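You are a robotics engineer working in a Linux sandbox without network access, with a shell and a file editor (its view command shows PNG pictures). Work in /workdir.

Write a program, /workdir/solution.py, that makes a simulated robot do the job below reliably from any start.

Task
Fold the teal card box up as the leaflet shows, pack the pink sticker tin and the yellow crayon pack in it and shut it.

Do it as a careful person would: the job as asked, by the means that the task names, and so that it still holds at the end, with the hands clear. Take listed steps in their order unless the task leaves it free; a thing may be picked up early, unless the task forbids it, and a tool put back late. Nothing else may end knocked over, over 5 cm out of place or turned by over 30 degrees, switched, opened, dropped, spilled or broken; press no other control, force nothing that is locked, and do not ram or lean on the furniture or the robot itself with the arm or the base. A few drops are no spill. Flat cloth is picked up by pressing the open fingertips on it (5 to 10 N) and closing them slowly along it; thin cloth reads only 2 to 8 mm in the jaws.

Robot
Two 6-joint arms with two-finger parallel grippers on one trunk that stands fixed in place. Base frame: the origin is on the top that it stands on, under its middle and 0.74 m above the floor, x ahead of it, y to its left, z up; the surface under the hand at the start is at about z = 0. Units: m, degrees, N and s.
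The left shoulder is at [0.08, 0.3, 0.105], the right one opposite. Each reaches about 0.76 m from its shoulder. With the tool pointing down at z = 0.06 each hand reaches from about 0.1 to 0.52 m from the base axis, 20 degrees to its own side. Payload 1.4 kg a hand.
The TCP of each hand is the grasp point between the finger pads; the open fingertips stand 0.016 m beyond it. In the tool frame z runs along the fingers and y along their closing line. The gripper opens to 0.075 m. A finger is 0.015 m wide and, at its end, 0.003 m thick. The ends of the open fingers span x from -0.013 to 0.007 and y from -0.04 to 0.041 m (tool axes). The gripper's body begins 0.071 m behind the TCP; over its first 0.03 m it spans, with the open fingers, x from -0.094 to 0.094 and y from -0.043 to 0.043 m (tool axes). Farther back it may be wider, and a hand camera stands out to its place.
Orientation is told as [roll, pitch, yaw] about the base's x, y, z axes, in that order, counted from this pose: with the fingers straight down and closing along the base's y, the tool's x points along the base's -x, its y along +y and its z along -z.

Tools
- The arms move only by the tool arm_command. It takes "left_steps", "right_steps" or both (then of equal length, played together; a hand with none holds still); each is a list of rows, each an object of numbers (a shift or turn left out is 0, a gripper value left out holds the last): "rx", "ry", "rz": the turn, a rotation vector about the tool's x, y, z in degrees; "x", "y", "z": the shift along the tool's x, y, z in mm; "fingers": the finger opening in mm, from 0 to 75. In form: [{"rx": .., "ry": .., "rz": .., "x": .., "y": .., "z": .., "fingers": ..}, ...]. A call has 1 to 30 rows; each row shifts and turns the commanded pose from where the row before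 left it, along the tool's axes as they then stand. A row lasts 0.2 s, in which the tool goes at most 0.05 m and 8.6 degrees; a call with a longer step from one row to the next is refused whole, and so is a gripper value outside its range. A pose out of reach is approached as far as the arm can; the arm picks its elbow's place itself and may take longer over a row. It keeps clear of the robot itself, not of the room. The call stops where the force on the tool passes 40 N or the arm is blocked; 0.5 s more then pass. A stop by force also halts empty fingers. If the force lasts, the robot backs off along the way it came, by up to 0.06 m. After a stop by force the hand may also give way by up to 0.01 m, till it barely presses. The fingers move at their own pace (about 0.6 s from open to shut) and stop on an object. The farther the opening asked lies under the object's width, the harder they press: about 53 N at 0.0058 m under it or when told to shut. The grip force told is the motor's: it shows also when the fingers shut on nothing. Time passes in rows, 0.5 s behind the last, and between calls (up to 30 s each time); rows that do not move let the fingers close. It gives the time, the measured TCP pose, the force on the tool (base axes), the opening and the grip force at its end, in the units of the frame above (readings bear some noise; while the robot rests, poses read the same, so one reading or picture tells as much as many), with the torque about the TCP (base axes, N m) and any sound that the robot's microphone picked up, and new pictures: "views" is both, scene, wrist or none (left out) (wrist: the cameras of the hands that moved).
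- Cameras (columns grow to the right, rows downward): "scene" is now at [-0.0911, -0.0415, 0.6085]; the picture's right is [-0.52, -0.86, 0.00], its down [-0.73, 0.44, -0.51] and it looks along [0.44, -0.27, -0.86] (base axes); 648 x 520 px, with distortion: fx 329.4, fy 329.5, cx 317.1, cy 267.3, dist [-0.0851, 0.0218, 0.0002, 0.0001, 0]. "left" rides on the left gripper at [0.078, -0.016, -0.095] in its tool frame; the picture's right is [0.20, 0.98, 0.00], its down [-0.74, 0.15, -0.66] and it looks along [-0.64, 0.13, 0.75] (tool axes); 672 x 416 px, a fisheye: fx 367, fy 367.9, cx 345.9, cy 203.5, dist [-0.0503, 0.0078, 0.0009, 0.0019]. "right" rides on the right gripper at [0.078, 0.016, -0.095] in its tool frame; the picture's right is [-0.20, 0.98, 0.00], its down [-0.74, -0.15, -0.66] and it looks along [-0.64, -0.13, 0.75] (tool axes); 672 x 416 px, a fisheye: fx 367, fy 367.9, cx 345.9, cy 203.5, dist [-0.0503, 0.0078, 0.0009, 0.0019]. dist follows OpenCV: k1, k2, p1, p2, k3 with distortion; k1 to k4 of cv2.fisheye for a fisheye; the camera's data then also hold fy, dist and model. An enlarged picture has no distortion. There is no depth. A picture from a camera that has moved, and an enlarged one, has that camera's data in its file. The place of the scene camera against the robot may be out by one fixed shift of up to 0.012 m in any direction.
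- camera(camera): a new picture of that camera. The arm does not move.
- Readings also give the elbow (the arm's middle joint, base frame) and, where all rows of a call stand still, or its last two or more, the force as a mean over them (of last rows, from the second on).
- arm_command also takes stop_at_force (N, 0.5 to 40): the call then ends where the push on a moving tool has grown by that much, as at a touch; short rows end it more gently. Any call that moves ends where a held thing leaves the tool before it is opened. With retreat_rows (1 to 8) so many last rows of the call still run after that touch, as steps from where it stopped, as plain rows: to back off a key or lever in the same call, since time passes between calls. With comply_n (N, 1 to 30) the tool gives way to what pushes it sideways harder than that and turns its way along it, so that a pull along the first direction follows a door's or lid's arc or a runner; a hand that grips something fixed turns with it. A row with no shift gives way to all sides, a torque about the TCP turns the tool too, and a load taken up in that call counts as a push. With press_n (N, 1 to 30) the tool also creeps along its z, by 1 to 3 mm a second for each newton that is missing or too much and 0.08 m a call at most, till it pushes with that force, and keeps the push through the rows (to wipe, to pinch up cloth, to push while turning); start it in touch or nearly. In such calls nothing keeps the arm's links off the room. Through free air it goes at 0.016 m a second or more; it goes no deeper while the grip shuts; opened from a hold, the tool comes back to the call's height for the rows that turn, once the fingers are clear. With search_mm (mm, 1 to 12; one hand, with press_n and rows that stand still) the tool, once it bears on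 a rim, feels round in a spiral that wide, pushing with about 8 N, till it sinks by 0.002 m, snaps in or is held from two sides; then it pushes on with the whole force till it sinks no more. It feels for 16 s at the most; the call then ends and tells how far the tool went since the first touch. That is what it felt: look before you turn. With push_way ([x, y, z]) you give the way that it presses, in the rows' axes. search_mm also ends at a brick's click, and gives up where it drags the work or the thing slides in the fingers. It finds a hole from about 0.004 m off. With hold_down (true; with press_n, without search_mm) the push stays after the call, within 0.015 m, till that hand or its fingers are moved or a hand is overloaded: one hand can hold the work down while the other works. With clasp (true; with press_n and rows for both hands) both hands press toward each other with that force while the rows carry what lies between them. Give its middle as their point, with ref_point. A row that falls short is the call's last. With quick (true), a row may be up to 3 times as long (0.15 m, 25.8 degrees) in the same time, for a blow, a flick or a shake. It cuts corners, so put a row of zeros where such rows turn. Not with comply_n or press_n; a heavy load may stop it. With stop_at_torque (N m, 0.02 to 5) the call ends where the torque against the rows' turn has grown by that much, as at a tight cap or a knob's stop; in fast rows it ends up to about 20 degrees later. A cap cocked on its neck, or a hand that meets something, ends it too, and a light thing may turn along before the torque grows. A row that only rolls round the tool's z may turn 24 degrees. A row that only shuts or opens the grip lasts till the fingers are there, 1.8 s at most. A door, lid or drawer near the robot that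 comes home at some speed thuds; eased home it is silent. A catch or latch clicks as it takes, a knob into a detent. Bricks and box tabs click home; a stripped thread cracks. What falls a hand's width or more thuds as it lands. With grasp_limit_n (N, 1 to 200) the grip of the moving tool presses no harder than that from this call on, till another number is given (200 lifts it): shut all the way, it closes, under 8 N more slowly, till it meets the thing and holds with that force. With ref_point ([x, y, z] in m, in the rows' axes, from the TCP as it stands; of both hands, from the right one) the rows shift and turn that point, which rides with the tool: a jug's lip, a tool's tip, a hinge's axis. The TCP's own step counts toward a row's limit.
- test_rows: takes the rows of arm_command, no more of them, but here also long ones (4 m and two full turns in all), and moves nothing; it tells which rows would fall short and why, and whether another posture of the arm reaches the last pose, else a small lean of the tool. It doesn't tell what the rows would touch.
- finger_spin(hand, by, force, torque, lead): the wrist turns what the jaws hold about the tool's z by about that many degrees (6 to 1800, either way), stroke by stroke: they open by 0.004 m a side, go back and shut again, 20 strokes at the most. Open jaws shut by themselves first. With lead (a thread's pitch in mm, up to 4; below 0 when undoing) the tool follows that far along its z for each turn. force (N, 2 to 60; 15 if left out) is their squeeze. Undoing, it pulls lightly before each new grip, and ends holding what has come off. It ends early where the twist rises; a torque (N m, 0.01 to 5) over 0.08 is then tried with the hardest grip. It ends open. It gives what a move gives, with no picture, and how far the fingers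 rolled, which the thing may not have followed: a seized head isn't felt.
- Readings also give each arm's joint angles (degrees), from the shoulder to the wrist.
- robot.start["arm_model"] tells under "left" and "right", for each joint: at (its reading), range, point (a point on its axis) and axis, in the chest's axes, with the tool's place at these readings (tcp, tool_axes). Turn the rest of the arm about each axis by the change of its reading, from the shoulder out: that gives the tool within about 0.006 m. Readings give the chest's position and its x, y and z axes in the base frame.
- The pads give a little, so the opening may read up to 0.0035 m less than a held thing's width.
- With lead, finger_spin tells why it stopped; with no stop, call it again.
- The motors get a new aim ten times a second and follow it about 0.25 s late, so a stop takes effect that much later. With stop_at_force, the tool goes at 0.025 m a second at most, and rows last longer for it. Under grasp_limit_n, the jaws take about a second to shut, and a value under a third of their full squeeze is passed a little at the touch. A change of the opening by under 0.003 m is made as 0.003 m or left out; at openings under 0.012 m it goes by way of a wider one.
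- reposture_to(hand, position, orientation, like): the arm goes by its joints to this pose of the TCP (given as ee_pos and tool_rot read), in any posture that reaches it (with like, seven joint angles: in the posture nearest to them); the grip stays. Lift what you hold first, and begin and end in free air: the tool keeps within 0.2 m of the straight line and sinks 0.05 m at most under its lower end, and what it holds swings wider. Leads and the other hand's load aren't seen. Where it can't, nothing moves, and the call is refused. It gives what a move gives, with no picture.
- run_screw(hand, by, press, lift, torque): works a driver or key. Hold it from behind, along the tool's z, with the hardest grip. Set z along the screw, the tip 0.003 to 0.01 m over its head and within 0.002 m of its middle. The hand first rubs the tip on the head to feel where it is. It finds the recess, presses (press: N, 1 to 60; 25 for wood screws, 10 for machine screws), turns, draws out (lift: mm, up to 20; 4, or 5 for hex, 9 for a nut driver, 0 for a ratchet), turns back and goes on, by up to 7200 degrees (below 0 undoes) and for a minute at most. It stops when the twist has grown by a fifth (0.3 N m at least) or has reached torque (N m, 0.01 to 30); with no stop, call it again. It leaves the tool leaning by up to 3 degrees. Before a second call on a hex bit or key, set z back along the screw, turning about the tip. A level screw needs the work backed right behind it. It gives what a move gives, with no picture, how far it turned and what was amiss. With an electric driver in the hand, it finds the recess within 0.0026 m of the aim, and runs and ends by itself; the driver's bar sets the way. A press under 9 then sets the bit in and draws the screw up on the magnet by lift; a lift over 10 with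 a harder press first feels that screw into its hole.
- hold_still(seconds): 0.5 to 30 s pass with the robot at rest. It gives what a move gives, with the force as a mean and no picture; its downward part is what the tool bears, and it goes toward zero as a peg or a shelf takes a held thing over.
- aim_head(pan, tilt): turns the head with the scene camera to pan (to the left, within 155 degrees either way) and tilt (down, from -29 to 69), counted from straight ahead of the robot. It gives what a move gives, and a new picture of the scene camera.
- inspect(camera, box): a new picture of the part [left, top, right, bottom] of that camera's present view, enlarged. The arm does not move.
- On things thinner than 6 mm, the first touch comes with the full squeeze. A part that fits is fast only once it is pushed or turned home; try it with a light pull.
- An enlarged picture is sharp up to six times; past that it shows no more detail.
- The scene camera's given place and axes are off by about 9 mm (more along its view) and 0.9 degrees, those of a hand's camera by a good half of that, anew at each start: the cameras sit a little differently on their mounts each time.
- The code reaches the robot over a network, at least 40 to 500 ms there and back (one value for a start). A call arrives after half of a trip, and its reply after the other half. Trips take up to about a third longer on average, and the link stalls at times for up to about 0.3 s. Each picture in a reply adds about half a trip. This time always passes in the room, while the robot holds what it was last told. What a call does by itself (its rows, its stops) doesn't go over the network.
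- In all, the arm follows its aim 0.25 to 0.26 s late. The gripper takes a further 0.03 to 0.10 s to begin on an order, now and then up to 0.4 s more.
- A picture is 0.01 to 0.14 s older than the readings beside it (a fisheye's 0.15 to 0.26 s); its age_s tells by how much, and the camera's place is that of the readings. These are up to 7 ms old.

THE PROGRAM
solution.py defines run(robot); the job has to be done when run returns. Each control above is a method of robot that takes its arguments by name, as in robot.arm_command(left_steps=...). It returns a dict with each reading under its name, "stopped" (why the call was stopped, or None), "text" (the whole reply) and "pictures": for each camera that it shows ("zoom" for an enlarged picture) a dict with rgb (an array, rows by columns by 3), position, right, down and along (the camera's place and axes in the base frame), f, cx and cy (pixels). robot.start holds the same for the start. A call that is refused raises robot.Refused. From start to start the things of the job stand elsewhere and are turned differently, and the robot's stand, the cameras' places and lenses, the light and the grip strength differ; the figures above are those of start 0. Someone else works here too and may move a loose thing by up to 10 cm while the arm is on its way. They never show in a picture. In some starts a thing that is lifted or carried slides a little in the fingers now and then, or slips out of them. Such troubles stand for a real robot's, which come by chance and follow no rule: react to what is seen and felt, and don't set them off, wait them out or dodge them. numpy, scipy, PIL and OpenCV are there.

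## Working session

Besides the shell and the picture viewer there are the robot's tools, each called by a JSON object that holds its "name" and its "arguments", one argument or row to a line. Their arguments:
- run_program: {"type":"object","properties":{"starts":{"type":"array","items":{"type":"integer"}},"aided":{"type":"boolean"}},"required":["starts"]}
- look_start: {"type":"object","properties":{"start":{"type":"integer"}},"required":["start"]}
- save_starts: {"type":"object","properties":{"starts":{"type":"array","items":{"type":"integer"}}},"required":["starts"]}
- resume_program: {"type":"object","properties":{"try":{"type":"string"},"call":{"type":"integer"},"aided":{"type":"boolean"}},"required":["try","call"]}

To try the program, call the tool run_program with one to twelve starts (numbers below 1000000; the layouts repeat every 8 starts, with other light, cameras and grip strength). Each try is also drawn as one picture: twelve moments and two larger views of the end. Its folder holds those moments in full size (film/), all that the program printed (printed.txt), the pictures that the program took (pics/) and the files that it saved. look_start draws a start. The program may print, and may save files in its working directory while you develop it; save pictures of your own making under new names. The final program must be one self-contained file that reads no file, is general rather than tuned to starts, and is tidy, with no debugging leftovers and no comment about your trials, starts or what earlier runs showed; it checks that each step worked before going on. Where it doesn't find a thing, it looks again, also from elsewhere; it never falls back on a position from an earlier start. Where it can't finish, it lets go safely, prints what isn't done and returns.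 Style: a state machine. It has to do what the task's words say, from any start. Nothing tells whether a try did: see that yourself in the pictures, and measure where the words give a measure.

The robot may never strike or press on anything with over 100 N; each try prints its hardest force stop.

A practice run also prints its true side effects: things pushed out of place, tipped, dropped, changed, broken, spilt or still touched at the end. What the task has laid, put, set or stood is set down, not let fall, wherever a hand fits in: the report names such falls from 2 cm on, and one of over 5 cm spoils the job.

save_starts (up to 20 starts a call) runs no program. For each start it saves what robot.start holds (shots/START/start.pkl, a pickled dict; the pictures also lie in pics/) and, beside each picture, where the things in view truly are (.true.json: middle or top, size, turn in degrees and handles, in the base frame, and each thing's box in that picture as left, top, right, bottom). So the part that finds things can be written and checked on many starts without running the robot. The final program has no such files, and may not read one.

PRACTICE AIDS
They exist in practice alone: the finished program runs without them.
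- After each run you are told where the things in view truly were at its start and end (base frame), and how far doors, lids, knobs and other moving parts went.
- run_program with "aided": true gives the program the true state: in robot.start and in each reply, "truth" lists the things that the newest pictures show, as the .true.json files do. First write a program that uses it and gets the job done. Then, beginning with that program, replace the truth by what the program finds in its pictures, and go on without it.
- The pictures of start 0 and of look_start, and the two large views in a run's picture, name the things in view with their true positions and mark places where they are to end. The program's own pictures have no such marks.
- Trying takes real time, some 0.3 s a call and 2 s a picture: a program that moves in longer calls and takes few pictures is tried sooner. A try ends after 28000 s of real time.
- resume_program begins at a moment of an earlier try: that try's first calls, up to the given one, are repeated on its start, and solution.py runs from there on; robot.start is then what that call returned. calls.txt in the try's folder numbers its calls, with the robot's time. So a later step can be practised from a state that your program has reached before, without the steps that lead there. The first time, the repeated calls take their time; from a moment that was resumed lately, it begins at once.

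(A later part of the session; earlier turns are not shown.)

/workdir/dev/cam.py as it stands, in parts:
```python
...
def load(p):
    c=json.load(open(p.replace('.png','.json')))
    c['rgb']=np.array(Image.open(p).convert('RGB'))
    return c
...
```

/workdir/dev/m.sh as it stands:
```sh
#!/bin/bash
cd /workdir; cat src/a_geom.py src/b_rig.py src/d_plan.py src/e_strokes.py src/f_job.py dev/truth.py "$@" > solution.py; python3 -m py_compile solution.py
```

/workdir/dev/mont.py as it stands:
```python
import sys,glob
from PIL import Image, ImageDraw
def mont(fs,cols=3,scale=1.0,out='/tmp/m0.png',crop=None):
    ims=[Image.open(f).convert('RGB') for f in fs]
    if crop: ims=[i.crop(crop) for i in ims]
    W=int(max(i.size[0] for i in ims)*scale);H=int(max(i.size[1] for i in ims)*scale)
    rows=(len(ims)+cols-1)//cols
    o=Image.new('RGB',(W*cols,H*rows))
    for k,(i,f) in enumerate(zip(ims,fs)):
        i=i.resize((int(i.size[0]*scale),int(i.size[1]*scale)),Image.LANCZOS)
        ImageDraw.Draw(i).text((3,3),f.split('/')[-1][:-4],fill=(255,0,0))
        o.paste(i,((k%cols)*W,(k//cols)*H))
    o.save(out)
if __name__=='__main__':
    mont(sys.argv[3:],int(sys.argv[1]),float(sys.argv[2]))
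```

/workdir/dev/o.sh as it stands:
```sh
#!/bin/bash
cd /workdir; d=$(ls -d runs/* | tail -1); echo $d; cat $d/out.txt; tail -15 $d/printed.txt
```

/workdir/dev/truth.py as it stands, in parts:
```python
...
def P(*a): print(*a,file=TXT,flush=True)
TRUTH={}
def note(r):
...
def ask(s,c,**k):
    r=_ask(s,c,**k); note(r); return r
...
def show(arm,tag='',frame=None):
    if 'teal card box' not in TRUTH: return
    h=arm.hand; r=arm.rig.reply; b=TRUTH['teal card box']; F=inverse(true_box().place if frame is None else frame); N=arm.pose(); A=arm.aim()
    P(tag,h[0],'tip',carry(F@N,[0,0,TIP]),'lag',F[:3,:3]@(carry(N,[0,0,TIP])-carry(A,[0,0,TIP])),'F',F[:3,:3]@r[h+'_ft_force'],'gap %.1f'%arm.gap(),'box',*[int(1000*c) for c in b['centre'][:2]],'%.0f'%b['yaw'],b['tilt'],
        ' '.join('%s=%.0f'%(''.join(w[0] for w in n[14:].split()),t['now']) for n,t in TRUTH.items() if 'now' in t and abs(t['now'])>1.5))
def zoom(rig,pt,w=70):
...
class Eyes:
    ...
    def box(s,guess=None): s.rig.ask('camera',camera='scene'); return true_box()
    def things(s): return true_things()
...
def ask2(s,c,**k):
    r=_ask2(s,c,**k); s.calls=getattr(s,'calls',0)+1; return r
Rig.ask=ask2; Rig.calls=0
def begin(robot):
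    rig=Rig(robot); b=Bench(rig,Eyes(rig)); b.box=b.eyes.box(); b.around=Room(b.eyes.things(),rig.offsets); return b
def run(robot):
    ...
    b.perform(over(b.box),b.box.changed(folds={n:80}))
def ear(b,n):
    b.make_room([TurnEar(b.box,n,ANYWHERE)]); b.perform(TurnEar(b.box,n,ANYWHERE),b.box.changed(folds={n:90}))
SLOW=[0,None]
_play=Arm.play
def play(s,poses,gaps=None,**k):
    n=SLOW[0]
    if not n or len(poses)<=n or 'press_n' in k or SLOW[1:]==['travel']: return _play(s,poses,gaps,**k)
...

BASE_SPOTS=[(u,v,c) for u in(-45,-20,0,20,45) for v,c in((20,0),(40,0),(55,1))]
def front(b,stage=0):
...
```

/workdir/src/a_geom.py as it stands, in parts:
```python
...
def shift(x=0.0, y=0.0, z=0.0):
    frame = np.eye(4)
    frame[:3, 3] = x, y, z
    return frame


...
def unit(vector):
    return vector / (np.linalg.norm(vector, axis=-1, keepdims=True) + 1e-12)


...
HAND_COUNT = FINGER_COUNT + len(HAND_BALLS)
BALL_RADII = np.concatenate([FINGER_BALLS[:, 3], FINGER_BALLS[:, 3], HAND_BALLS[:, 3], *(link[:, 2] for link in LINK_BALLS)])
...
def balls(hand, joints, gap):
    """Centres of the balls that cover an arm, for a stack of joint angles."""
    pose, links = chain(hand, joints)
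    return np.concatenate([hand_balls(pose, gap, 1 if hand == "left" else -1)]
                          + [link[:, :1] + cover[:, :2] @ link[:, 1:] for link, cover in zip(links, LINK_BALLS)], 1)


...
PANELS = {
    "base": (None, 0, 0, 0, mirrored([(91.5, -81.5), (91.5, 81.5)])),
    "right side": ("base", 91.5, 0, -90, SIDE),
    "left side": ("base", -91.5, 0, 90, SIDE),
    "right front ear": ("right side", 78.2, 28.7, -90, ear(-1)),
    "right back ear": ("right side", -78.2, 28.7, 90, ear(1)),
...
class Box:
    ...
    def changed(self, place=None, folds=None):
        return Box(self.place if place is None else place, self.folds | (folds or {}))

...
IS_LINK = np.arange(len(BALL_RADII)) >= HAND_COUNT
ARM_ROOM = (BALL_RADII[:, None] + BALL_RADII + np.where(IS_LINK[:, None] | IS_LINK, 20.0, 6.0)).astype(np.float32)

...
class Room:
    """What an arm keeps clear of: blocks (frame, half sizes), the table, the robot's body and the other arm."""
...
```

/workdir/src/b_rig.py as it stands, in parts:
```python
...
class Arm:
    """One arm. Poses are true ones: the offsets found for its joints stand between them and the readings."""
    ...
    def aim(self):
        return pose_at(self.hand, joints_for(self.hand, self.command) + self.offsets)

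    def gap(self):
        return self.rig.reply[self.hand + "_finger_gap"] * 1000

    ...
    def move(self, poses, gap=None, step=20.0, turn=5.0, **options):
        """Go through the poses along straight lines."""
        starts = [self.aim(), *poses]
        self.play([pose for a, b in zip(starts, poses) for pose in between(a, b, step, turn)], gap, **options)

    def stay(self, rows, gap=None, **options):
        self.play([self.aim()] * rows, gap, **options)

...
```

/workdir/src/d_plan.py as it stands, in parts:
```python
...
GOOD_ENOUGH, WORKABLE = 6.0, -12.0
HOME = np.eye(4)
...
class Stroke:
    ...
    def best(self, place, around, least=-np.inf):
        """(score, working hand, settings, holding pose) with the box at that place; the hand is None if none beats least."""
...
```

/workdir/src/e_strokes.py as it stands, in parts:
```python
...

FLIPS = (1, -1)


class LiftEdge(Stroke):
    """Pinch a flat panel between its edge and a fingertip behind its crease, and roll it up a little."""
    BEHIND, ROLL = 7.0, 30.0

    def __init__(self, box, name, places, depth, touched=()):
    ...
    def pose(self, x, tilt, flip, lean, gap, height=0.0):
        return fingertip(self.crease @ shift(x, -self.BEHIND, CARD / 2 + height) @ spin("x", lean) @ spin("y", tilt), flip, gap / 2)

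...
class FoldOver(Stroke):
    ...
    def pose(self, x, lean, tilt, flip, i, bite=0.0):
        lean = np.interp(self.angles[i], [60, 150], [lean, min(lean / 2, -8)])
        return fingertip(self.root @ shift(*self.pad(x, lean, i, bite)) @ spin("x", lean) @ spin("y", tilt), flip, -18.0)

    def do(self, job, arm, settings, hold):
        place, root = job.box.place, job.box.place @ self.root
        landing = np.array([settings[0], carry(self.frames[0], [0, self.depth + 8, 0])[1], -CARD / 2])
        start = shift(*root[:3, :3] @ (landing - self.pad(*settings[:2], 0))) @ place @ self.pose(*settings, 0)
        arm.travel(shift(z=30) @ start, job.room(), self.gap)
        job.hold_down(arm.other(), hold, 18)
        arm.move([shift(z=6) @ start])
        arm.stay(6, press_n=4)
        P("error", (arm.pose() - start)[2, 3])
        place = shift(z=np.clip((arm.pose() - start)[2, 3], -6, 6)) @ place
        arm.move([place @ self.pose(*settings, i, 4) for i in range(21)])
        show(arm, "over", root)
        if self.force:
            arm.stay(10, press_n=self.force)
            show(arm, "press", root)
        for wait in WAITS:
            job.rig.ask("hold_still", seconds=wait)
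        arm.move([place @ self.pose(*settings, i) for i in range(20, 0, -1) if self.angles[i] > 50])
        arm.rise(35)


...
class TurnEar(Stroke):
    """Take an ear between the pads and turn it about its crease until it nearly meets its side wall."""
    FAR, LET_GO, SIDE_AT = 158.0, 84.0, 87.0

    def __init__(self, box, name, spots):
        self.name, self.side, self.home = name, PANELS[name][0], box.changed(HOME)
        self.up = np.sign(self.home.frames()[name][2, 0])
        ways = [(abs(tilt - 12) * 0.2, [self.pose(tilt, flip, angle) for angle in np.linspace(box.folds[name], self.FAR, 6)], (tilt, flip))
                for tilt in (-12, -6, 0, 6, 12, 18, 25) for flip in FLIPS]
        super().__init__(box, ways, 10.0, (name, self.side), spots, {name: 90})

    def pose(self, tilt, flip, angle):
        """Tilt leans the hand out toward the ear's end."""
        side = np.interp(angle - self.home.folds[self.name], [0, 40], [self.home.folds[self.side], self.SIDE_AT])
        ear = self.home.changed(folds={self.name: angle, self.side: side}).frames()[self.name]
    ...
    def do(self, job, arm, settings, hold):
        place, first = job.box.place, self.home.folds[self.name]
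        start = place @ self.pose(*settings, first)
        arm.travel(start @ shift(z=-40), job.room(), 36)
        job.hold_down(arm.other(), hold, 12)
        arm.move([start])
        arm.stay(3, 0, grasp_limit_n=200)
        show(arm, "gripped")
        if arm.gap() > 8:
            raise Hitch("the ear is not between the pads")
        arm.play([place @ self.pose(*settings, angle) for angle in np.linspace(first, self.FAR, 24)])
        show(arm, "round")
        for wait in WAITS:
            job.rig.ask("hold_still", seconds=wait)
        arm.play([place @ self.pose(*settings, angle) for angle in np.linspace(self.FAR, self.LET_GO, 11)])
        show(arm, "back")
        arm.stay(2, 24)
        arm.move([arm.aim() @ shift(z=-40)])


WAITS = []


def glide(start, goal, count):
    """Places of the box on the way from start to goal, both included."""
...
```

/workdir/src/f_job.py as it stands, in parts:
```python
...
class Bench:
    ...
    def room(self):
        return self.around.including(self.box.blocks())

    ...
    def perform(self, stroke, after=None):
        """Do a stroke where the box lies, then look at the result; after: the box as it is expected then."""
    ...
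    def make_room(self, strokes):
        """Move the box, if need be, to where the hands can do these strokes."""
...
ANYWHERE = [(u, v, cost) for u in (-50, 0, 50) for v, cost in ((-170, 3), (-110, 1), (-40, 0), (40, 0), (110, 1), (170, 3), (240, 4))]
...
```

```bash
cd /workdir; python3 - <<'EOF'
p='/workdir/src/e_strokes.py'; s=open(p).read()
s=s.replace('''    FAR, LET_GO, SIDE_AT = 158.0, 84.0, 87.0

    def __init__(self, box, name, spots):
        self.name, self.side, self.home = name, PANELS[name][0], box.changed(HOME)
''','''    SIDE_AT = 87.0

    def __init__(self, box, name, far, spots):
        self.name, self.side, self.home, self.far = name, PANELS[name][0], box.changed(HOME), far
''').replace("np.linspace(box.folds[name], self.FAR, 6)","np.linspace(box.folds[name], far, 6)").replace("np.linspace(first, self.FAR, 24)","np.linspace(first, self.far, int((self.far - first) / 7))")
s=s.replace("np.linspace(self.FAR, self.LET_GO, 11)","np.linspace(self.far, sprung(self.far), 11)")
s=s.replace('''        for wait in WAITS:
            job.rig.ask("hold_still", seconds=wait)
''','').replace("WAITS = []\n\n\n","")
s=s.replace('''FLIPS = (1, -1)
''','''FLIPS = (1, -1)


def sprung(angle):
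    """Where a crease comes to rest after it was bent this far."""
    return 0.58 * (angle - 15.5)
''')
open(p,'w').write(s)
p='/workdir/dev/truth.py'; s=open(p).read()
a=s.index('def ear(b,n)'); b=s.index('BASE_SPOTS=')
s=s[:a]+'''def ear(b,n):
    while b.box.folds[n]<76:
        far=160
        if b.box.folds[n]<35 and TurnEar(b.box,n,far,ANYWHERE).best(b.box.place,b.around,GOOD_ENOUGH)[1] is None: far=b.box.folds[n]+110
        b.make_room([TurnEar(b.box,n,far,ANYWHERE)]); b.perform(TurnEar(b.box,n,far,ANYWHERE),b.box.changed(folds={n:sprung(far)}))
'''+s[b:]
open(p,'w').write(s)
EOF
cat > /tmp/x.py <<'EOF'
def main(b):
    ear(b,'left front ear'); ear(b,'left back ear')
    SLOW[0]=3; front(b)
EOF
dev/m.sh /tmp/x.py
```

```text
(no output)
```

{"name": "resume_program", "arguments": {
  "try": "026_start6",
  "call": 168,
  "aided": true
}}

```text
start 6: the program ran to its end; ended at 501 s after 72 calls; force stops 0; side effects: none; picture: runs/027_start6/film.png
truly, at the start (base frame, m): teal card box middle [0.214, -0.122, 0.002], turned 1.0 degrees; pink sticker tin middle [0.169, -0.439, 0.009], turned 30.0 degrees; teal card box inside top [0.214, -0.12, 0.003], turned 1.0 degrees; yellow crayon pack middle [0.328, -0.404, 0.008], turned 32.0 degrees; teal card box right lid wing middle [0.321, 0.099, 0.002], turned to 0.0 degrees (shut 90.0, open 0.0); teal card box lid flap middle [0.211, 0.196, 0.002], turned to 0.0 degrees (shut 90.0, open 0.0); teal card box lid middle [0.212, 0.095, 0.002], turned to 0.0 degrees (shut 90.0, open 0.0); teal card box right back ear middle [0.334, -0.013, 0.002], turned to 0.0 degrees (shut 90.0, open 0.0); card box leaflet middle [0.515, -0.027, 0.133], turned -98.0 degrees; teal card box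 left lid wing middle [0.102, 0.097, 0.002], turned to 0.0 degrees (shut 90.0, open 0.0); teal card box back wall middle [0.213, -0.011, 0.002], turned to -0.0 degrees (shut 90.0, open 0.0); teal card box inner wall middle [0.216, -0.297, 0.002], turned to -0.0 degrees (shut 90.0, open 0.0); teal card box wall top middle [0.216, -0.265, 0.002], turned to -0.0 degrees (shut 90.0, open 0.0); teal card box left front ear middle [0.095, -0.231, 0.002], turned to -0.0 degrees (shut 90.0, open 0.0); teal card box right side middle [0.335, -0.12, 0.002], turned to -0.0 degrees (shut 90.0, open 0.0); teal card box front wall middle [0.215, -0.232, 0.002], turned to -0.0 degrees (shut 90.0, open 0.0)
truly, at the end (base frame, m): teal card box middle [0.274, 0.004, 0.002], turned -6.0 degrees; pink sticker tin middle [0.169, -0.439, 0.009], turned 30.0 degrees; teal card box inside top [0.275, 0.006, 0.003], turned -6.0 degrees; yellow crayon pack middle [0.328, -0.404, 0.008], turned 32.0 degrees; teal card box lid flap middle [0.31, 0.319, 0.002], turned to 0.0 degrees (shut 90.0, open 0.0); teal card box left lid wing middle [0.19, 0.234, 0.002], turned to 0.2 degrees (shut 90.0, open 0.0); teal card box lid middle [0.299, 0.219, 0.002], turned to 0.1 degrees (shut 90.0, open 0.0); teal card box inner wall middle [0.255, -0.17, 0.002], turned to 0.3 degrees (shut 90.0, open 0.0); teal card box right lid wing middle [0.408, 0.21, 0.002], turned to 0.3 degrees (shut 90.0, open 0.0); teal card box wall top middle [0.258, -0.138, 0.002], turned to -0.3 degrees (shut 90.0, open 0.0); teal card box left back ear middle [0.219, 0.093, 0.033], turned to 81.9 degrees (shut 90.0, open 0.0); teal card box back wall middle [0.287, 0.114, 0.002], turned to -0.1 degrees (shut 90.0, open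 0.0); teal card box front wall middle [0.262, -0.106, 0.002], turned to 0.0 degrees (shut 90.0, open 0.0); teal card box right front ear middle [0.333, -0.086, 0.035], turned to 81.3 degrees (shut 90.0, open 0.0); teal card box right back ear middle [0.351, 0.077, 0.035], turned to 84.0 degrees (shut 90.0, open 0.0); teal card box left front ear middle [0.2, -0.071, 0.033], turned to 81.8 degrees (shut 90.0, open 0.0)
truly, parts that move: teal card box right lid wing turns from 90 (shut) to 0 (open) degrees: 0 at the start, 0 to 0.3 on the way, 0.3 at the end; teal card box lid flap turns from 90 (shut) to 0 (open) degrees: 0 at the start, 0 to 0 on the way, 0 at the end; teal card box lid turns from 90 (shut) to 0 (open) degrees: 0 at the start, -0.5 to 0.2 on the way, 0.1 at the end; teal card box right back ear turns from 90 (shut) to 0 (open) degrees: 0 at the start, -3.9 to 157.4 on the way, 84 at the end; teal card box left lid wing turns from 90 (shut) to 0 (open) degrees: 0 at the start, 0 to 0.2 on the way, 0.2 at the end; teal card box back wall turns from 90 (shut) to 0 (open) degrees: -0 at the start, -1.7 to 1.3 on the way, -0.1 at the end; teal card box inner wall turns from 90 (shut) to 0 (open) degrees: -0 at the start, -0 to 0.7 on the way, 0.3 at the end; teal card box wall top turns from 90 (shut) to 0 (open) degrees: -0 at the start, -0.4 to 0.2 on the way, -0.3 at the end
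```

```bash
cd /workdir; dev/o.sh | sed 's/lag.*F \[/F [/'
```

```text
runs/027_start6
MOVE to [270.   2.  -5.] 10.50151549950587
-- Carry 18.2 right   call 1
gripped r tip [94.7 -1.9 32.5] F [-1.2 -0.2 -0.2] gap 2.4 box 231 -157 25 0 lfe=-31 rfe=82 ls=83 rs=80 lbe=-31 rbe=84
SET r tip [   5.2 -409.6  237.2] F [-0.4 -0.9  1. ] gap 36.4 box 271 4 -5 0 lfe=-31 rfe=82 ls=83 rs=80 lbe=-31 rbe=84
-- TurnEar 17.6 right (0, -1) [ 0. 40.  3.] call 12
hold l tip [-0.3 40.2  3. ] F [-2.4  1.7 12.8] gap 0.0 box 271 4 -5 0 lfe=-31 rfe=82 ls=83 rs=80 lbe=-31 rbe=84
gripped r tip [-117.8 -114.    32.8] F [-0.1 -1.2  1.5] gap 2.0 box 271 3 -5 0 lfe=-32 rfe=82 ls=84 rs=80 lbe=-31 rbe=84
round r tip [-53.1 -87.8  37.3] F [-2.  -2.2 -2.8] gap 2.0 box 271 4 -5 0 lfe=78 rfe=82 ls=87 rs=80 lbe=-31 rbe=84
back r tip [ -70.  -112.2   36.6] F [0.3 2.4 2.1] gap 2.0 box 271 4 -5 0 lfe=37 rfe=82 ls=87 rs=80 lbe=-31 rbe=84
SET r tip [   5.6 -409.6  237.1] F [-0.   0.2 -1.3] gap 24.1 box 271 4 -5 0 lfe=37 rfe=82 ls=84 rs=80 lbe=-31 rbe=84
-- TurnEar 17.0 right (12, 1) [ 50. 170.   3.] call 27
hold l tip [ 50.  170.    1.9] F [-2.1 -0.2 12.2] gap 0.0 box 271 4 -5 0 lfe=37 rfe=82 ls=84 rs=80 lbe=-31 rbe=84
gripped r tip [ -72.2 -112.4   38.3] F [-0.9 -1.6 -0.9] gap 2.0 box 271 4 -5 0 lfe=37 rfe=82 ls=84 rs=80 lbe=-31 rbe=84
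round r tip [-79.9 -41.1  38.5] F [-0.4 -2.6  0.9] gap 2.0 box 271 4 -5 1 lfe=159 rfe=82 ls=87 rs=80 lbe=-31 rbe=84
back r tip [-52.4 -84.1  37.8] F [ 2.4  1.4 -0.2] gap 2.0 box 271 4 -5 1 lfe=84 rfe=82 ls=88 rs=80 lbe=-31 rbe=84
SET r tip [   6.9 -408.2  237.8] F [0.9 0.7 0.5] gap 24.1 box 271 4 -5 0 lfe=82 rfe=82 ls=84 rs=80 lbe=-31 rbe=84
-- TurnEar 16.2 left (-6, -1) [ 50. -40.   3.] call 42
hold r tip [ 50.2 -40.5   1. ] F [-0.3  0.9 14.7] gap 0.0 box 271 4 -5 0 lfe=82 rfe=82 ls=84 rs=80 lbe=-31 rbe=84
gripped l tip [-124.3  111.    33.8] F [-0.4  2.3  0.7] gap 2.0 box 272 4 -6 0 lfe=82 rfe=82 ls=86 rs=80 lbe=-32 rbe=84
round l tip [-62.   86.5  36.7] F [-3.1  1.   8. ] gap 2.0 box 272 5 -6 0 lfe=82 rfe=82 ls=89 rs=80 lbe=77 rbe=84
back l tip [-77.5 110.1  36.1] F [-0.6  1.3 -1.4] gap 2.0 box 273 5 -6 0 lfe=82 rfe=82 ls=89 rs=80 lbe=36 rbe=84
SET l tip [-73.5 394.3 238.2] F [ 1.2 -0.1  0.6] gap 24.1 box 273 5 -6 0 lfe=82 rfe=82 ls=84 rs=80 lbe=36 rbe=84
-- TurnEar 17.0 left (12, 1) [  50. -170.    3.] call 57
hold r tip [  49.6 -169.6    1.5] F [-1.3 -0.5 13. ] gap 0.0 box 273 5 -6 0 lfe=82 rfe=82 ls=84 rs=80 lbe=36 rbe=84
gripped l tip [-74.6 118.3  38. ] F [-1.1  0.7  1. ] gap 2.0 box 273 4 -6 0 lfe=82 rfe=81 ls=86 rs=80 lbe=37 rbe=84
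round l tip [-83.   35.7  36.6] F [-1.   1.2  0.7] gap 2.0 box 274 4 -6 0 lfe=82 rfe=81 ls=88 rs=80 lbe=159 rbe=84
back l tip [-53.3  86.   38.1] F [ 2.7 -0.3  2.5] gap 2.0 box 274 4 -6 1 lfe=82 rfe=81 ls=88 rs=80 lbe=84 rbe=84
SET l tip [-74.2 393.8 238. ] F [ 1.  -0.6 -0.1] gap 24.1 box 274 4 -6 0 lfe=82 rfe=81 ls=84 rs=80 lbe=82 rbe=84
Traceback (most recent call last):
  File "solution.py", line 907, in run
    try: main(begin(robot))
         ~~~~^^^^^^^^^^^^^^
  File "solution.py", line 931, in main
    SLOW[0]=3; front(b)
    ^^^^
NameError: name 'SLOW' is not defined
```

```bash
cd /workdir; cat >> dev/truth.py <<'EOF'
SLOW=[0,None]
_play=Arm.play
def play(s,poses,gaps=None,**k):
    n=SLOW[0]
    if not n or len(poses)<=n or 'press_n' in k or SLOW[1]: return _play(s,poses,gaps,**k)
    for i in range(0,len(poses),n):
        _play(s,poses[i:i+n],gaps if np.ndim(gaps)==0 else gaps[i:i+n],**k); show(s,'  .%d'%i)
Arm.play=play
_travel=Arm.travel
def travel(s,*a,**k):
    SLOW[1]='travel'
    try: _travel(s,*a,**k)
    finally: SLOW[1]=None
Arm.travel=travel
EOF
python3 - <<'EOF'
p='/workdir/dev/truth.py'; s=open(p).read()
s=s.replace("if 'now' in t and abs(t['now'])>1.5))","if 'now' in t and abs(t['now'])>1.5 and (tag=='SET' or abs(t['now']-LAST.get(n,0))>1.5)))\n    if tag=='SET': LAST.update({n:t['now'] for n,t in TRUTH.items() if 'now' in t})")
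s=s.replace("TRUTH={}","TRUTH={}; LAST={}")
s=s.replace("b.around=Room(b.eyes.things(),rig.offsets); return b","b.around=Room(b.eyes.things(),rig.offsets); show(rig.arms['left'],'SET'); return b")
s=s.replace("s.calls=getattr(s,'calls',0)+1","s.calls+=1")
open(p,'w').write(s)
EOF
cat > /tmp/x.py <<'EOF'
def main(b):
    SLOW[0]=3; front(b)
EOF
dev/m.sh /tmp/x.py; tail -1 runs/027_start6/calls.txt
```

```text
240 500.9 s camera
```

{"name": "resume_program", "arguments": {
  "try": "027_start6",
  "call": 240,
  "aided": true
}}

```text
start 6: the program ran to its end; ended at 551 s after 27 calls; force stops 0; side effects: mail box is still touched; picture: runs/028_start6/film.png
truly, at the start (base frame, m): teal card box middle [0.214, -0.122, 0.002], turned 1.0 degrees; pink sticker tin middle [0.169, -0.439, 0.009], turned 30.0 degrees; teal card box inside top [0.214, -0.12, 0.003], turned 1.0 degrees; yellow crayon pack middle [0.328, -0.404, 0.008], turned 32.0 degrees; teal card box right lid wing middle [0.321, 0.099, 0.002], turned to 0.0 degrees (shut 90.0, open 0.0); teal card box lid flap middle [0.211, 0.196, 0.002], turned to 0.0 degrees (shut 90.0, open 0.0); teal card box lid middle [0.212, 0.095, 0.002], turned to 0.0 degrees (shut 90.0, open 0.0); teal card box right back ear middle [0.334, -0.013, 0.002], turned to 0.0 degrees (shut 90.0, open 0.0); card box leaflet middle [0.515, -0.027, 0.133], turned -98.0 degrees; teal card box left lid wing middle [0.102, 0.097, 0.002], turned to 0.0 degrees (shut 90.0, open 0.0); teal card box back wall middle [0.213, -0.011, 0.002], turned to -0.0 degrees (shut 90.0, open 0.0); teal card box inner wall middle [0.216, -0.297, 0.002], turned to -0.0 degrees (shut 90.0, open 0.0); teal card box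 wall top middle [0.216, -0.265, 0.002], turned to -0.0 degrees (shut 90.0, open 0.0); teal card box left front ear middle [0.095, -0.231, 0.002], turned to -0.0 degrees (shut 90.0, open 0.0); teal card box right side middle [0.335, -0.12, 0.002], turned to -0.0 degrees (shut 90.0, open 0.0); teal card box front wall middle [0.215, -0.232, 0.002], turned to -0.0 degrees (shut 90.0, open 0.0)
truly, at the end (base frame, m): teal card box middle [0.274, 0.003, 0.002], turned -6.0 degrees; pink sticker tin middle [0.169, -0.439, 0.009], turned 30.0 degrees; teal card box inside top [0.274, 0.005, 0.003], turned -6.0 degrees; yellow crayon pack middle [0.328, -0.404, 0.008], turned 32.0 degrees; teal card box back wall middle [0.285, 0.113, 0.002], turned to 0.1 degrees (shut 90.0, open 0.0); teal card box right back ear middle [0.35, 0.077, 0.035], turned to 84.0 degrees (shut 90.0, open 0.0); teal card box left back ear middle [0.217, 0.092, 0.033], turned to 81.5 degrees (shut 90.0, open 0.0); teal card box right side middle [0.37, -0.007, 0.03], turned to 79.6 degrees (shut 90.0, open 0.0); teal card box right front ear middle [0.333, -0.086, 0.035], turned to 81.7 degrees (shut 90.0, open 0.0); teal card box left side middle [0.18, 0.013, 0.031], turned to 84.1 degrees (shut 90.0, open 0.0); teal card box left front ear middle [0.2, -0.072, 0.033], turned to 81.5 degrees (shut 90.0, open 0.0); teal card box front wall middle [0.262, -0.107, 0.002], turned to 0.0 degrees (shut 90.0, open 0.0); teal card box wall top middle [0.259, -0.14, 0.002], turned to 1.1 degrees (shut 90.0, open 0.0); teal card box lid middle [0.296, 0.218, 0.002], turned to -0.1 degrees (shut 90.0, open 0.0); teal card box inner wall middle [0.255, -0.171, 0.002], turned to -0.3 degrees (shut 90.0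, open 0.0); teal card box right lid wing middle [0.405, 0.21, 0.002], turned to 0.3 degrees (shut 90.0, open 0.0)
truly, parts that move: teal card box right lid wing turns from 90 (shut) to 0 (open) degrees: 0 at the start, 0 to 0.3 on the way, 0.3 at the end; teal card box lid flap turns from 90 (shut) to 0 (open) degrees: 0 at the start, 0 to 0 on the way, 0 at the end; teal card box lid turns from 90 (shut) to 0 (open) degrees: 0 at the start, -0.1 to 0.1 on the way, -0.1 at the end; teal card box right back ear turns from 90 (shut) to 0 (open) degrees: 0 at the start, 0 to 84 on the way, 84 at the end; teal card box left lid wing turns from 90 (shut) to 0 (open) degrees: 0 at the start, 0 to 0.2 on the way, 0.2 at the end; teal card box back wall turns from 90 (shut) to 0 (open) degrees: -0 at the start, -1.1 to 1.3 on the way, 0.1 at the end; teal card box inner wall turns from 90 (shut) to 0 (open) degrees: -0 at the start, -0.3 to 0.6 on the way, -0.3 at the end; teal card box wall top turns from 90 (shut) to 0 (open) degrees: -0 at the start, -0.4 to 1.1 on the way, 1.1 at the end
```

```bash
cd /workdir; dev/o.sh
```

```text
runs/028_start6
SET l tip [-74.4 393.8 238.1] lag [0. 0. 0.] F [ 1.3 -0.3 -0.3] gap 24.1 box 274 4 -6 0 lbe=82 rfe=81 rbe=84 lfe=82
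-- LiftEdge 20.0 right (0, 0, -1)  call 1
pinch r tip [ 2.2 29.5 -2.7] lag [2.2 0.6 0. ] F [-2.2  4.8 17.9] gap 64.3 box 274 1 -6 0 ls=84 rs=80
roll r tip [ 3.6 27.3 10.5] lag [3.6 4.7 1.4] F [-0.4 -0.5  5.1] gap 38.1 box 272 -4 -6 0 rfe=90 ls=84 rs=80
SET r tip [   9.8 -407.6  239.3] lag [-0.6  0.9  0.8] F [ 0.3  0.1 -0.7] gap 75.1 box 273 3 -6 0 lbe=82 rfe=82 rbe=84 lfe=82 ls=84 rs=80
-- FoldOver -10.9 right (-20, -30, -12, -1) [-0. 40.  3.] call 13
hold l tip [-0.6 41.6  3.7] lag [-0.6  1.5  0. ] F [-3.7  5.4 18.7] gap 0.0 box 273 3 -6 0 
error 0.22109772563186425
  .0 r tip [  19.9 -184.    34.6] lag [-0.1 -2.7 -2.3] F [-0.6  0.1 -1.9] gap 36.0 box 273 3 -6 0 
  .3 r tip [  19.6 -166.3   73.8] lag [-0.4 -1.4 -1.4] F [ 0.9 -0.6 -1.5] gap 36.0 box 273 3 -6 0 
  .6 r tip [  19.4 -131.7   94.4] lag [-0.6 -1.  -0.8] F [ 0.4 -0.7  1.1] gap 36.0 box 273 3 -6 0 
  .9 r tip [ 19.  -98.  111.6] lag [-1.  -0.6 -1.2] F [-2.  -1.7 -0.6] gap 36.0 box 273 3 -6 0 
  .12 r tip [ 18.6 -60.1 115.7] lag [-0.4 -0.5 -0.6] F [-0.6 -0.4 -0.9] gap 36.0 box 274 3 -6 0 
  .15 r tip [ 18.1 -36.5 106.9] lag [-0.9 -0.1 -0.7] F [-1.6 -2.2 -1.2] gap 36.0 box 274 3 -6 0 
Traceback (most recent call last):
  File "solution.py", line 908, in run
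    try: main(begin(robot))
         ~~~~^^^^^^^^^^^^^^
  File "solution.py", line 945, in main
    SLOW[0]=3; front(b)
               ~~~~~^^^
  File "solution.py", line 927, in front
    if stage<2: b.perform(over(b.box),b.box.changed(folds={'front wall':43,'wall top':9,'inner wall':10}))
                ~~~~~~~~~^^^^^^^^^^^^^^^^^^^^^^^^^^^^^^^^^^^^^^^^^^^^^^^^^^^^^^^^^^^^^^^^^^^^^^^^^^^^^^^^^
  File "solution.py", line 797, in perform
    stroke.do(self, arm, settings, hold)
    ~~~~~~~~~^^^^^^^^^^^^^^^^^^^^^^^^^^^
  File "solution.py", line 628, in do
    arm.move([place @ self.pose(*settings, i, 4) for i in range(21)])
    ~~~~~~~~^^^^^^^^^^^^^^^^^^^^^^^^^^^^^^^^^^^^^^^^^^^^^^^^^^^^^^^^^
  File "solution.py", line 412, in move
    self.play([pose for a, b in zip(starts, poses) for pose in between(a, b, step, turn)], gap, **options)
    ~~~~~~~~~^^^^^^^^^^^^^^^^^^^^^^^^^^^^^^^^^^^^^^^^^^^^^^^^^^^^^^^^^^^^^^^^^^^^^^^^^^^^^^^^^^^^^^^^^^^^^
  File "solution.py", line 936, in play
    _play(s,poses[i:i+n],gaps if np.ndim(gaps)==0 else gaps[i:i+n],**k); show(s,'  .%d'%i)
    ~~~~~^^^^^^^^^^^^^^^^^^^^^^^^^^^^^^^^^^^^^^^^^^^^^^^^^^^^^^^^^^^^^^
  File "solution.py", line 404, in play
    raise Hitch(f"{self.hand} arm: {trouble}")
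<run_path>.Hitch: right arm: row 3 (row 3: the arm would meet the other arm; short by 0.007 m and 1.0 degrees)
```

```bash
cd /workdir; cat > /tmp/b.py <<'EOF'
import re,pickle
exec(open('/workdir/src/a_geom.py').read())
np.set_printoptions(precision=0,suppress=True,linewidth=170)
D=pickle.load(open('runs/022_start6/probe.pkl','rb'))
S=[]
for Q,t in D:
    if len(Q)==1: continue
    ks=[int(k) for k in re.findall(r'\(row (\d+):',t)]; k=min(ks) if ks else None; n=len(Q['left'])
    if k==1 or (k and 'other' not in t): continue
    for i,y in ([(k-2,1),(k-1,-1)] if k else [(i,1) for i in range(n-1,8,-4)]): S.append((Q['left'][i],Q['right'][i],y))
A=balls('left',np.array([s[0] for s in S]),50); B=balls('right',np.array([s[1] for s in S]),50); y=np.array([s[2] for s in S])
d=np.linalg.norm(A[:,:,None]-B[:,None],axis=-1)-BALL_RADII[:,None]-BALL_RADII
d[:,:HAND_COUNT,:HAND_COUNT]=999
v=d.reshape(len(d),-1).min(1); k=d.reshape(len(d),-1).argmin(1)
from collections import defaultdict
G=defaultdict(list)
for i in np.where(y<0)[0]: G[tuple(sorted(divmod(int(k[i]),46)))].append(int(v[i]))
for p,l in sorted(G.items(),key=lambda t:-max(t[1]))[:25]: print(p,len(l),sorted(l)[::-1][:8],'med',np.median(l))
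print(np.percentile(v[y<0],[5,50,90,99]),np.percentile(v[y>0],[1,5,50]))
EOF
python3 /tmp/b.py; grep -n "LINK_BALLS = " -A3 src/a_geom.py
```

```text
(45, 45) 96 [37, 35, 34, 34, 33, 33, 32, 32] med 19.0
(42, 45) 3 [33, 32, 28] med 32.0
(18, 45) 19 [32, 22, 21, 20, 18, 16, 16, 14] med 11.0
(20, 44) 3 [27, 23, 1] med 23.0
(44, 45) 16 [27, 25, 23, 23, 21, 20, 16, 15] med 14.5
(20, 45) 21 [26, 18, 16, 16, 16, 13, 13, 12] med 9.0
(17, 45) 3 [26, 11, -3] med 11.0
(19, 44) 2 [26, 22] med 24.0
(41, 45) 1 [26] med 26.0
(31, 44) 14 [25, 12, 8, 6, 4, 2, 1, 1] med 1.0
(37, 42) 1 [25] med 25.0
(43, 45) 19 [25, 25, 24, 23, 23, 22, 21, 21] med 21.0
(19, 45) 8 [25, 22, 20, 13, 12, 11, 10, 8] med 12.5
(23, 44) 1 [25] med 25.0
(30, 45) 3 [23, 10, 6] med 10.0
(18, 44) 3 [20, 4, 0] med 4.0
(31, 45) 20 [19, 16, 14, 13, 13, 10, 8, 7] med 2.5
(16, 45) 1 [19] med 19.0
(24, 45) 5 [18, 15, 7, 5, -2] med 7.0
(34, 45) 1 [17] med 17.0
(21, 45) 4 [12, 11, 0, -2] med 5.5
(23, 45) 3 [12, 8, 4] med 8.0
(8, 45) 1 [12] med 12.0
(26, 45) 3 [11, 5, 2] med 5.0
(6, 45) 1 [3] med 3.0
[-4. 15. 28. 35.] [-48. -43.   2.]
144:LINK_BALLS = [np.array([[0, 0, 42], [55, 0, 42], [110, 0, 38], [165, 0, 38], [215, 0, 40], [264, 0, 48]], float),
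145-              np.array([[40, -45, 40], [95, -40, 36], [150, -30, 34], [200, -18, 34], [252, 0, 38]], float),
146-              np.array([[37, -25, 36], [74, 0, 36], [74, -45, 34]], float)]
147-FINGER_COUNT = 2 * len(FINGER_BALLS)
```

View /workdir/runs/028_start6/film.png

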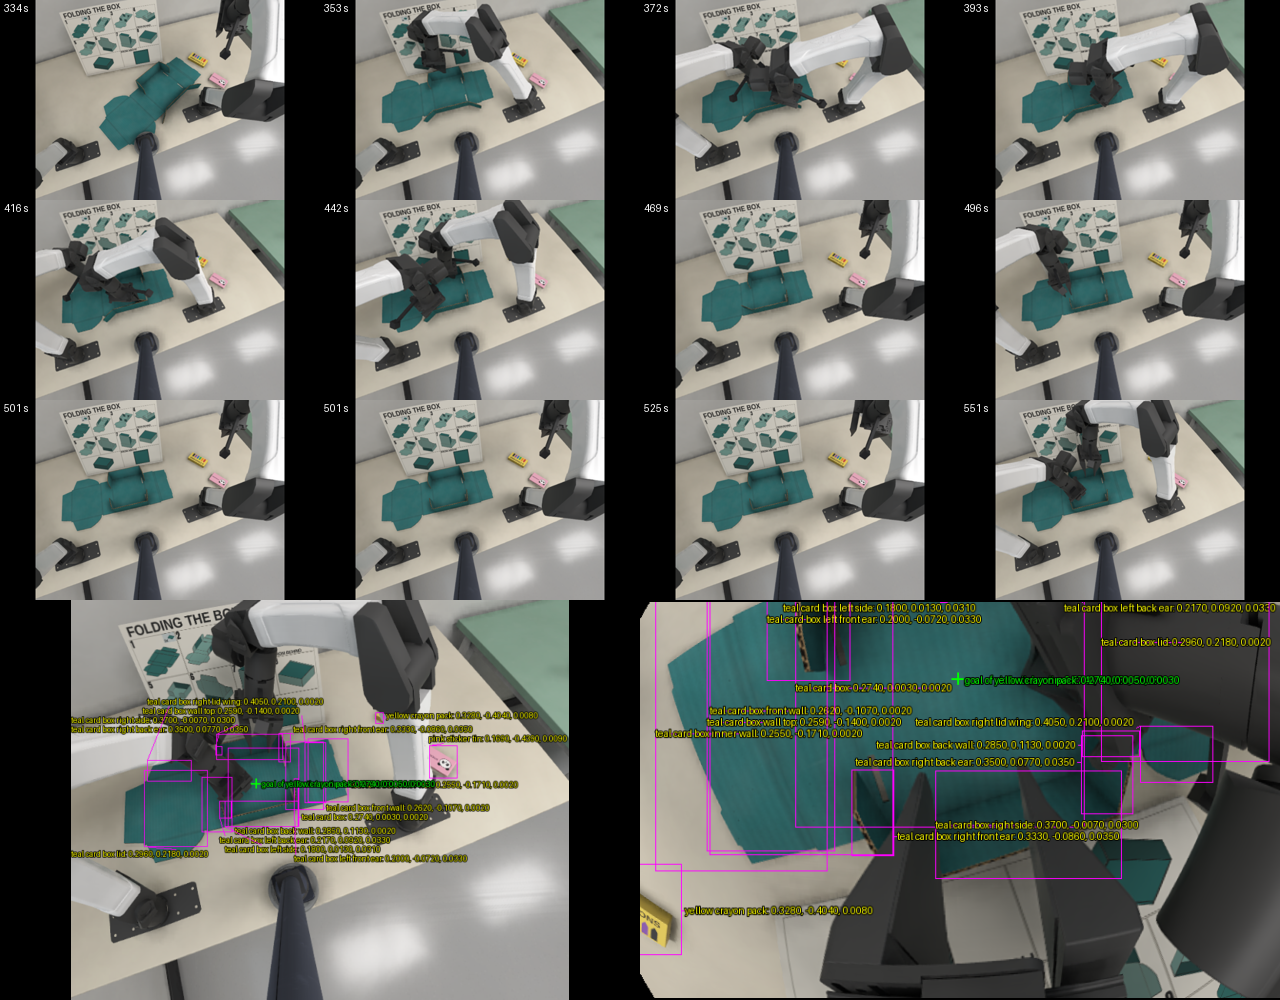

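```bash
cd /workdir; python3 - <<'EOF'
p='/workdir/src/a_geom.py'; s=open(p).read()
s=s.replace("ARM_ROOM = (BALL_RADII[:, None] + BALL_RADII + np.where","GUARDED_RADII = BALL_RADII + np.r_[np.zeros(len(BALL_RADII) - 2), 4, 9]\nARM_ROOM = (GUARDED_RADII[:, None] + GUARDED_RADII + np.where")
open(p,'w').write(s)
EOF
cat > /tmp/x.py <<'EOF'
def main(b):
    self=LiftEdge(b.box,'inner wall',(-20,0,20),57.8,('left front ear','right front ear')); job=b
    _,h,settings,hold=self.best(b.box.place,b.around); arm=b.rig.arms[h]; place=b.box.place
    landing = place @ self.pose(*settings, -2, self.opening)
    arm.travel(shift(z=35) @ landing, job.room(), self.opening)
    arm.move([shift(z=5) @ landing])
    arm.stay(6, press_n=20,views='wrist'); show(arm,'down',place@self.crease)
    arm.stay(4, 0, press_n=20, grasp_limit_n=18,views='wrist')
    show(arm, "pinch", place @ self.crease)
    height = (arm.aim() - landing)[2, 3] + 1.5; g=arm.gap()
    for a in(5,12,20,30):
        arm.move([place @ self.pose(*settings, a, g, height)], turn=7, press_n=16,push=unit((place @ self.crease)[:3, :3] @ [0, 0.25, -1]),views='wrist')
        show(arm, "roll", place @ self.crease)
EOF
dev/m.sh /tmp/x.py
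```

```text
(no output)
```

{"name": "resume_program", "arguments": {
  "try": "027_start6",
  "call": 240,
  "aided": true
}}

```text
start 6: the program ran to its end; ended at 519 s after 10 calls; force stops 0; side effects: mail box roll is still touched; mail box inner is still touched; mail box right front ear is still touched; picture: runs/029_start6/film.png
truly, at the start (base frame, m): teal card box middle [0.214, -0.122, 0.002], turned 1.0 degrees; pink sticker tin middle [0.169, -0.439, 0.009], turned 30.0 degrees; teal card box inside top [0.214, -0.12, 0.003], turned 1.0 degrees; yellow crayon pack middle [0.328, -0.404, 0.008], turned 32.0 degrees; teal card box right lid wing middle [0.321, 0.099, 0.002], turned to 0.0 degrees (shut 90.0, open 0.0); teal card box lid flap middle [0.211, 0.196, 0.002], turned to 0.0 degrees (shut 90.0, open 0.0); teal card box lid middle [0.212, 0.095, 0.002], turned to 0.0 degrees (shut 90.0, open 0.0); teal card box right back ear middle [0.334, -0.013, 0.002], turned to 0.0 degrees (shut 90.0, open 0.0); card box leaflet middle [0.515, -0.027, 0.133], turned -98.0 degrees; teal card box left lid wing middle [0.102, 0.097, 0.002], turned to 0.0 degrees (shut 90.0, open 0.0); teal card box back wall middle [0.213, -0.011, 0.002], turned to -0.0 degrees (shut 90.0, open 0.0); teal card box inner wall middle [0.216, -0.297, 0.002], turned to -0.0 degrees (shut 90.0, open 0.0); teal card box wall top middle [0.216, -0.265, 0.002], turned to -0.0 degrees (shut 90.0, open 0.0); teal card box left front ear middle [0.095, -0.231, 0.002], turned to -0.0 degrees (shut 90.0, open 0.0); teal card box right side middle [0.335, -0.12, 0.002], turned to -0.0 degrees (shut 90.0, open 0.0); teal card box front wall middle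 [0.215, -0.232, 0.002], turned to -0.0 degrees (shut 90.0, open 0.0)
truly, at the end (base frame, m): teal card box middle [0.274, 0.003, 0.002], turned -7.0 degrees; pink sticker tin middle [0.169, -0.439, 0.009], turned 30.0 degrees; teal card box inside top [0.274, 0.005, 0.003], turned -7.0 degrees; yellow crayon pack middle [0.328, -0.404, 0.008], turned 32.0 degrees; teal card box inner wall middle [0.254, -0.166, 0.019], turned to 25.4 degrees (shut 90.0, open 0.0); teal card box wall top middle [0.257, -0.139, 0.002], turned to 9.0 degrees (shut 90.0, open 0.0); teal card box front wall middle [0.261, -0.107, 0.001], turned to -0.1 degrees (shut 90.0, open 0.0); teal card box left front ear middle [0.199, -0.071, 0.033], turned to 81.6 degrees (shut 90.0, open 0.0); teal card box right front ear middle [0.332, -0.084, 0.035], turned to 86.5 degrees (shut 90.0, open 0.0); teal card box left side middle [0.18, 0.014, 0.031], turned to 84.2 degrees (shut 90.0, open 0.0); teal card box right side middle [0.37, -0.008, 0.03], turned to 80.1 degrees (shut 90.0, open 0.0); teal card box right back ear middle [0.35, 0.076, 0.035], turned to 84.0 degrees (shut 90.0, open 0.0); teal card box left back ear middle [0.218, 0.093, 0.033], turned to 81.6 degrees (shut 90.0, open 0.0); teal card box lid flap middle [0.31, 0.318, 0.002], turned to 0.0 degrees (shut 90.0, open 0.0); teal card box back wall middle [0.286, 0.113, 0.002], turned to -0.0 degrees (shut 90.0, open 0.0); card box leaflet middle [0.515, -0.027, 0.133], turned -98.0 degrees
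truly, parts that move: teal card box right lid wing turns from 90 (shut) to 0 (open) degrees: 0 at the start, 0 to 0.3 on the way, 0.3 at the end; teal card box lid flap turns from 90 (shut) to 0 (open) degrees: 0 at the start, 0 to 0 on the way, 0 at the end; teal card box lid turns from 90 (shut) to 0 (open) degrees: 0 at the start, 0 to 0.1 on the way, 0.1 at the end; teal card box right back ear turns from 90 (shut) to 0 (open) degrees: 0 at the start, 0 to 84 on the way, 84 at the end; teal card box left lid wing turns from 90 (shut) to 0 (open) degrees: 0 at the start, 0 to 0.2 on the way, 0.2 at the end; teal card box back wall turns from 90 (shut) to 0 (open) degrees: -0 at the start, -0.1 to -0 on the way, -0 at the end; teal card box inner wall turns from 90 (shut) to 0 (open) degrees: -0 at the start, -0 to 25.4 on the way, 25.4 at the end; teal card box wall top turns from 90 (shut) to 0 (open) degrees: -0 at the start, -0.3 to 9 on the way, 9 at the end
```

```bash
cd /workdir; dev/o.sh; d=$(ls -d runs/* | tail -1); python3 dev/mont.py 2 1 $(ls $d/pics/*.png | tail -6)
```

```text
runs/029_start6
SET l tip [-74.4 393.8 238.1] lag [0. 0. 0.] F [ 1.3 -0.3 -0.3] gap 24.1 box 274 4 -6 0 lbe=82 rfe=81 rbe=84 lfe=82
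down r tip [ 2.6 28.2 -3.1] lag [ 2.5 -0.7  0. ] F [-2.8 -1.2 21.3] gap 71.7 box 274 4 -6 0 ls=84 rs=80
pinch r tip [ 2.6 29.4 -2.7] lag [2.5 0.4 0. ] F [-1.3  4.5 18.4] gap 63.6 box 274 1 -6 0 ls=84 rs=80
roll r tip [ 2.9 29.8  2.2] lag [2.8 4.6 1.3] F [-4.4  3.1 16.4] gap 60.5 box 274 1 -6 0 iw=5 wt=5 ls=84 rs=80
roll r tip [ 3.4 29.9  6.3] lag [3.4 5.3 1.5] F [-0.7  3.7  8.6] gap 56.8 box 274 2 -6 0 iw=9 wt=8 ls=84 rs=80
roll r tip [ 4.4 30.4  9.6] lag [4.3 6.7 1.9] F [-2.3  1.4 13.6] gap 52.7 box 274 3 -7 0 iw=18 wt=7 ls=84 rs=80
roll r tip [ 4.8 28.7 15.1] lag [4.7 7.4 2.2] F [-1.4  0.4 10.4] gap 52.7 box 274 3 -7 0 iw=25 wt=9 rfe=86 ls=84 rs=80
```

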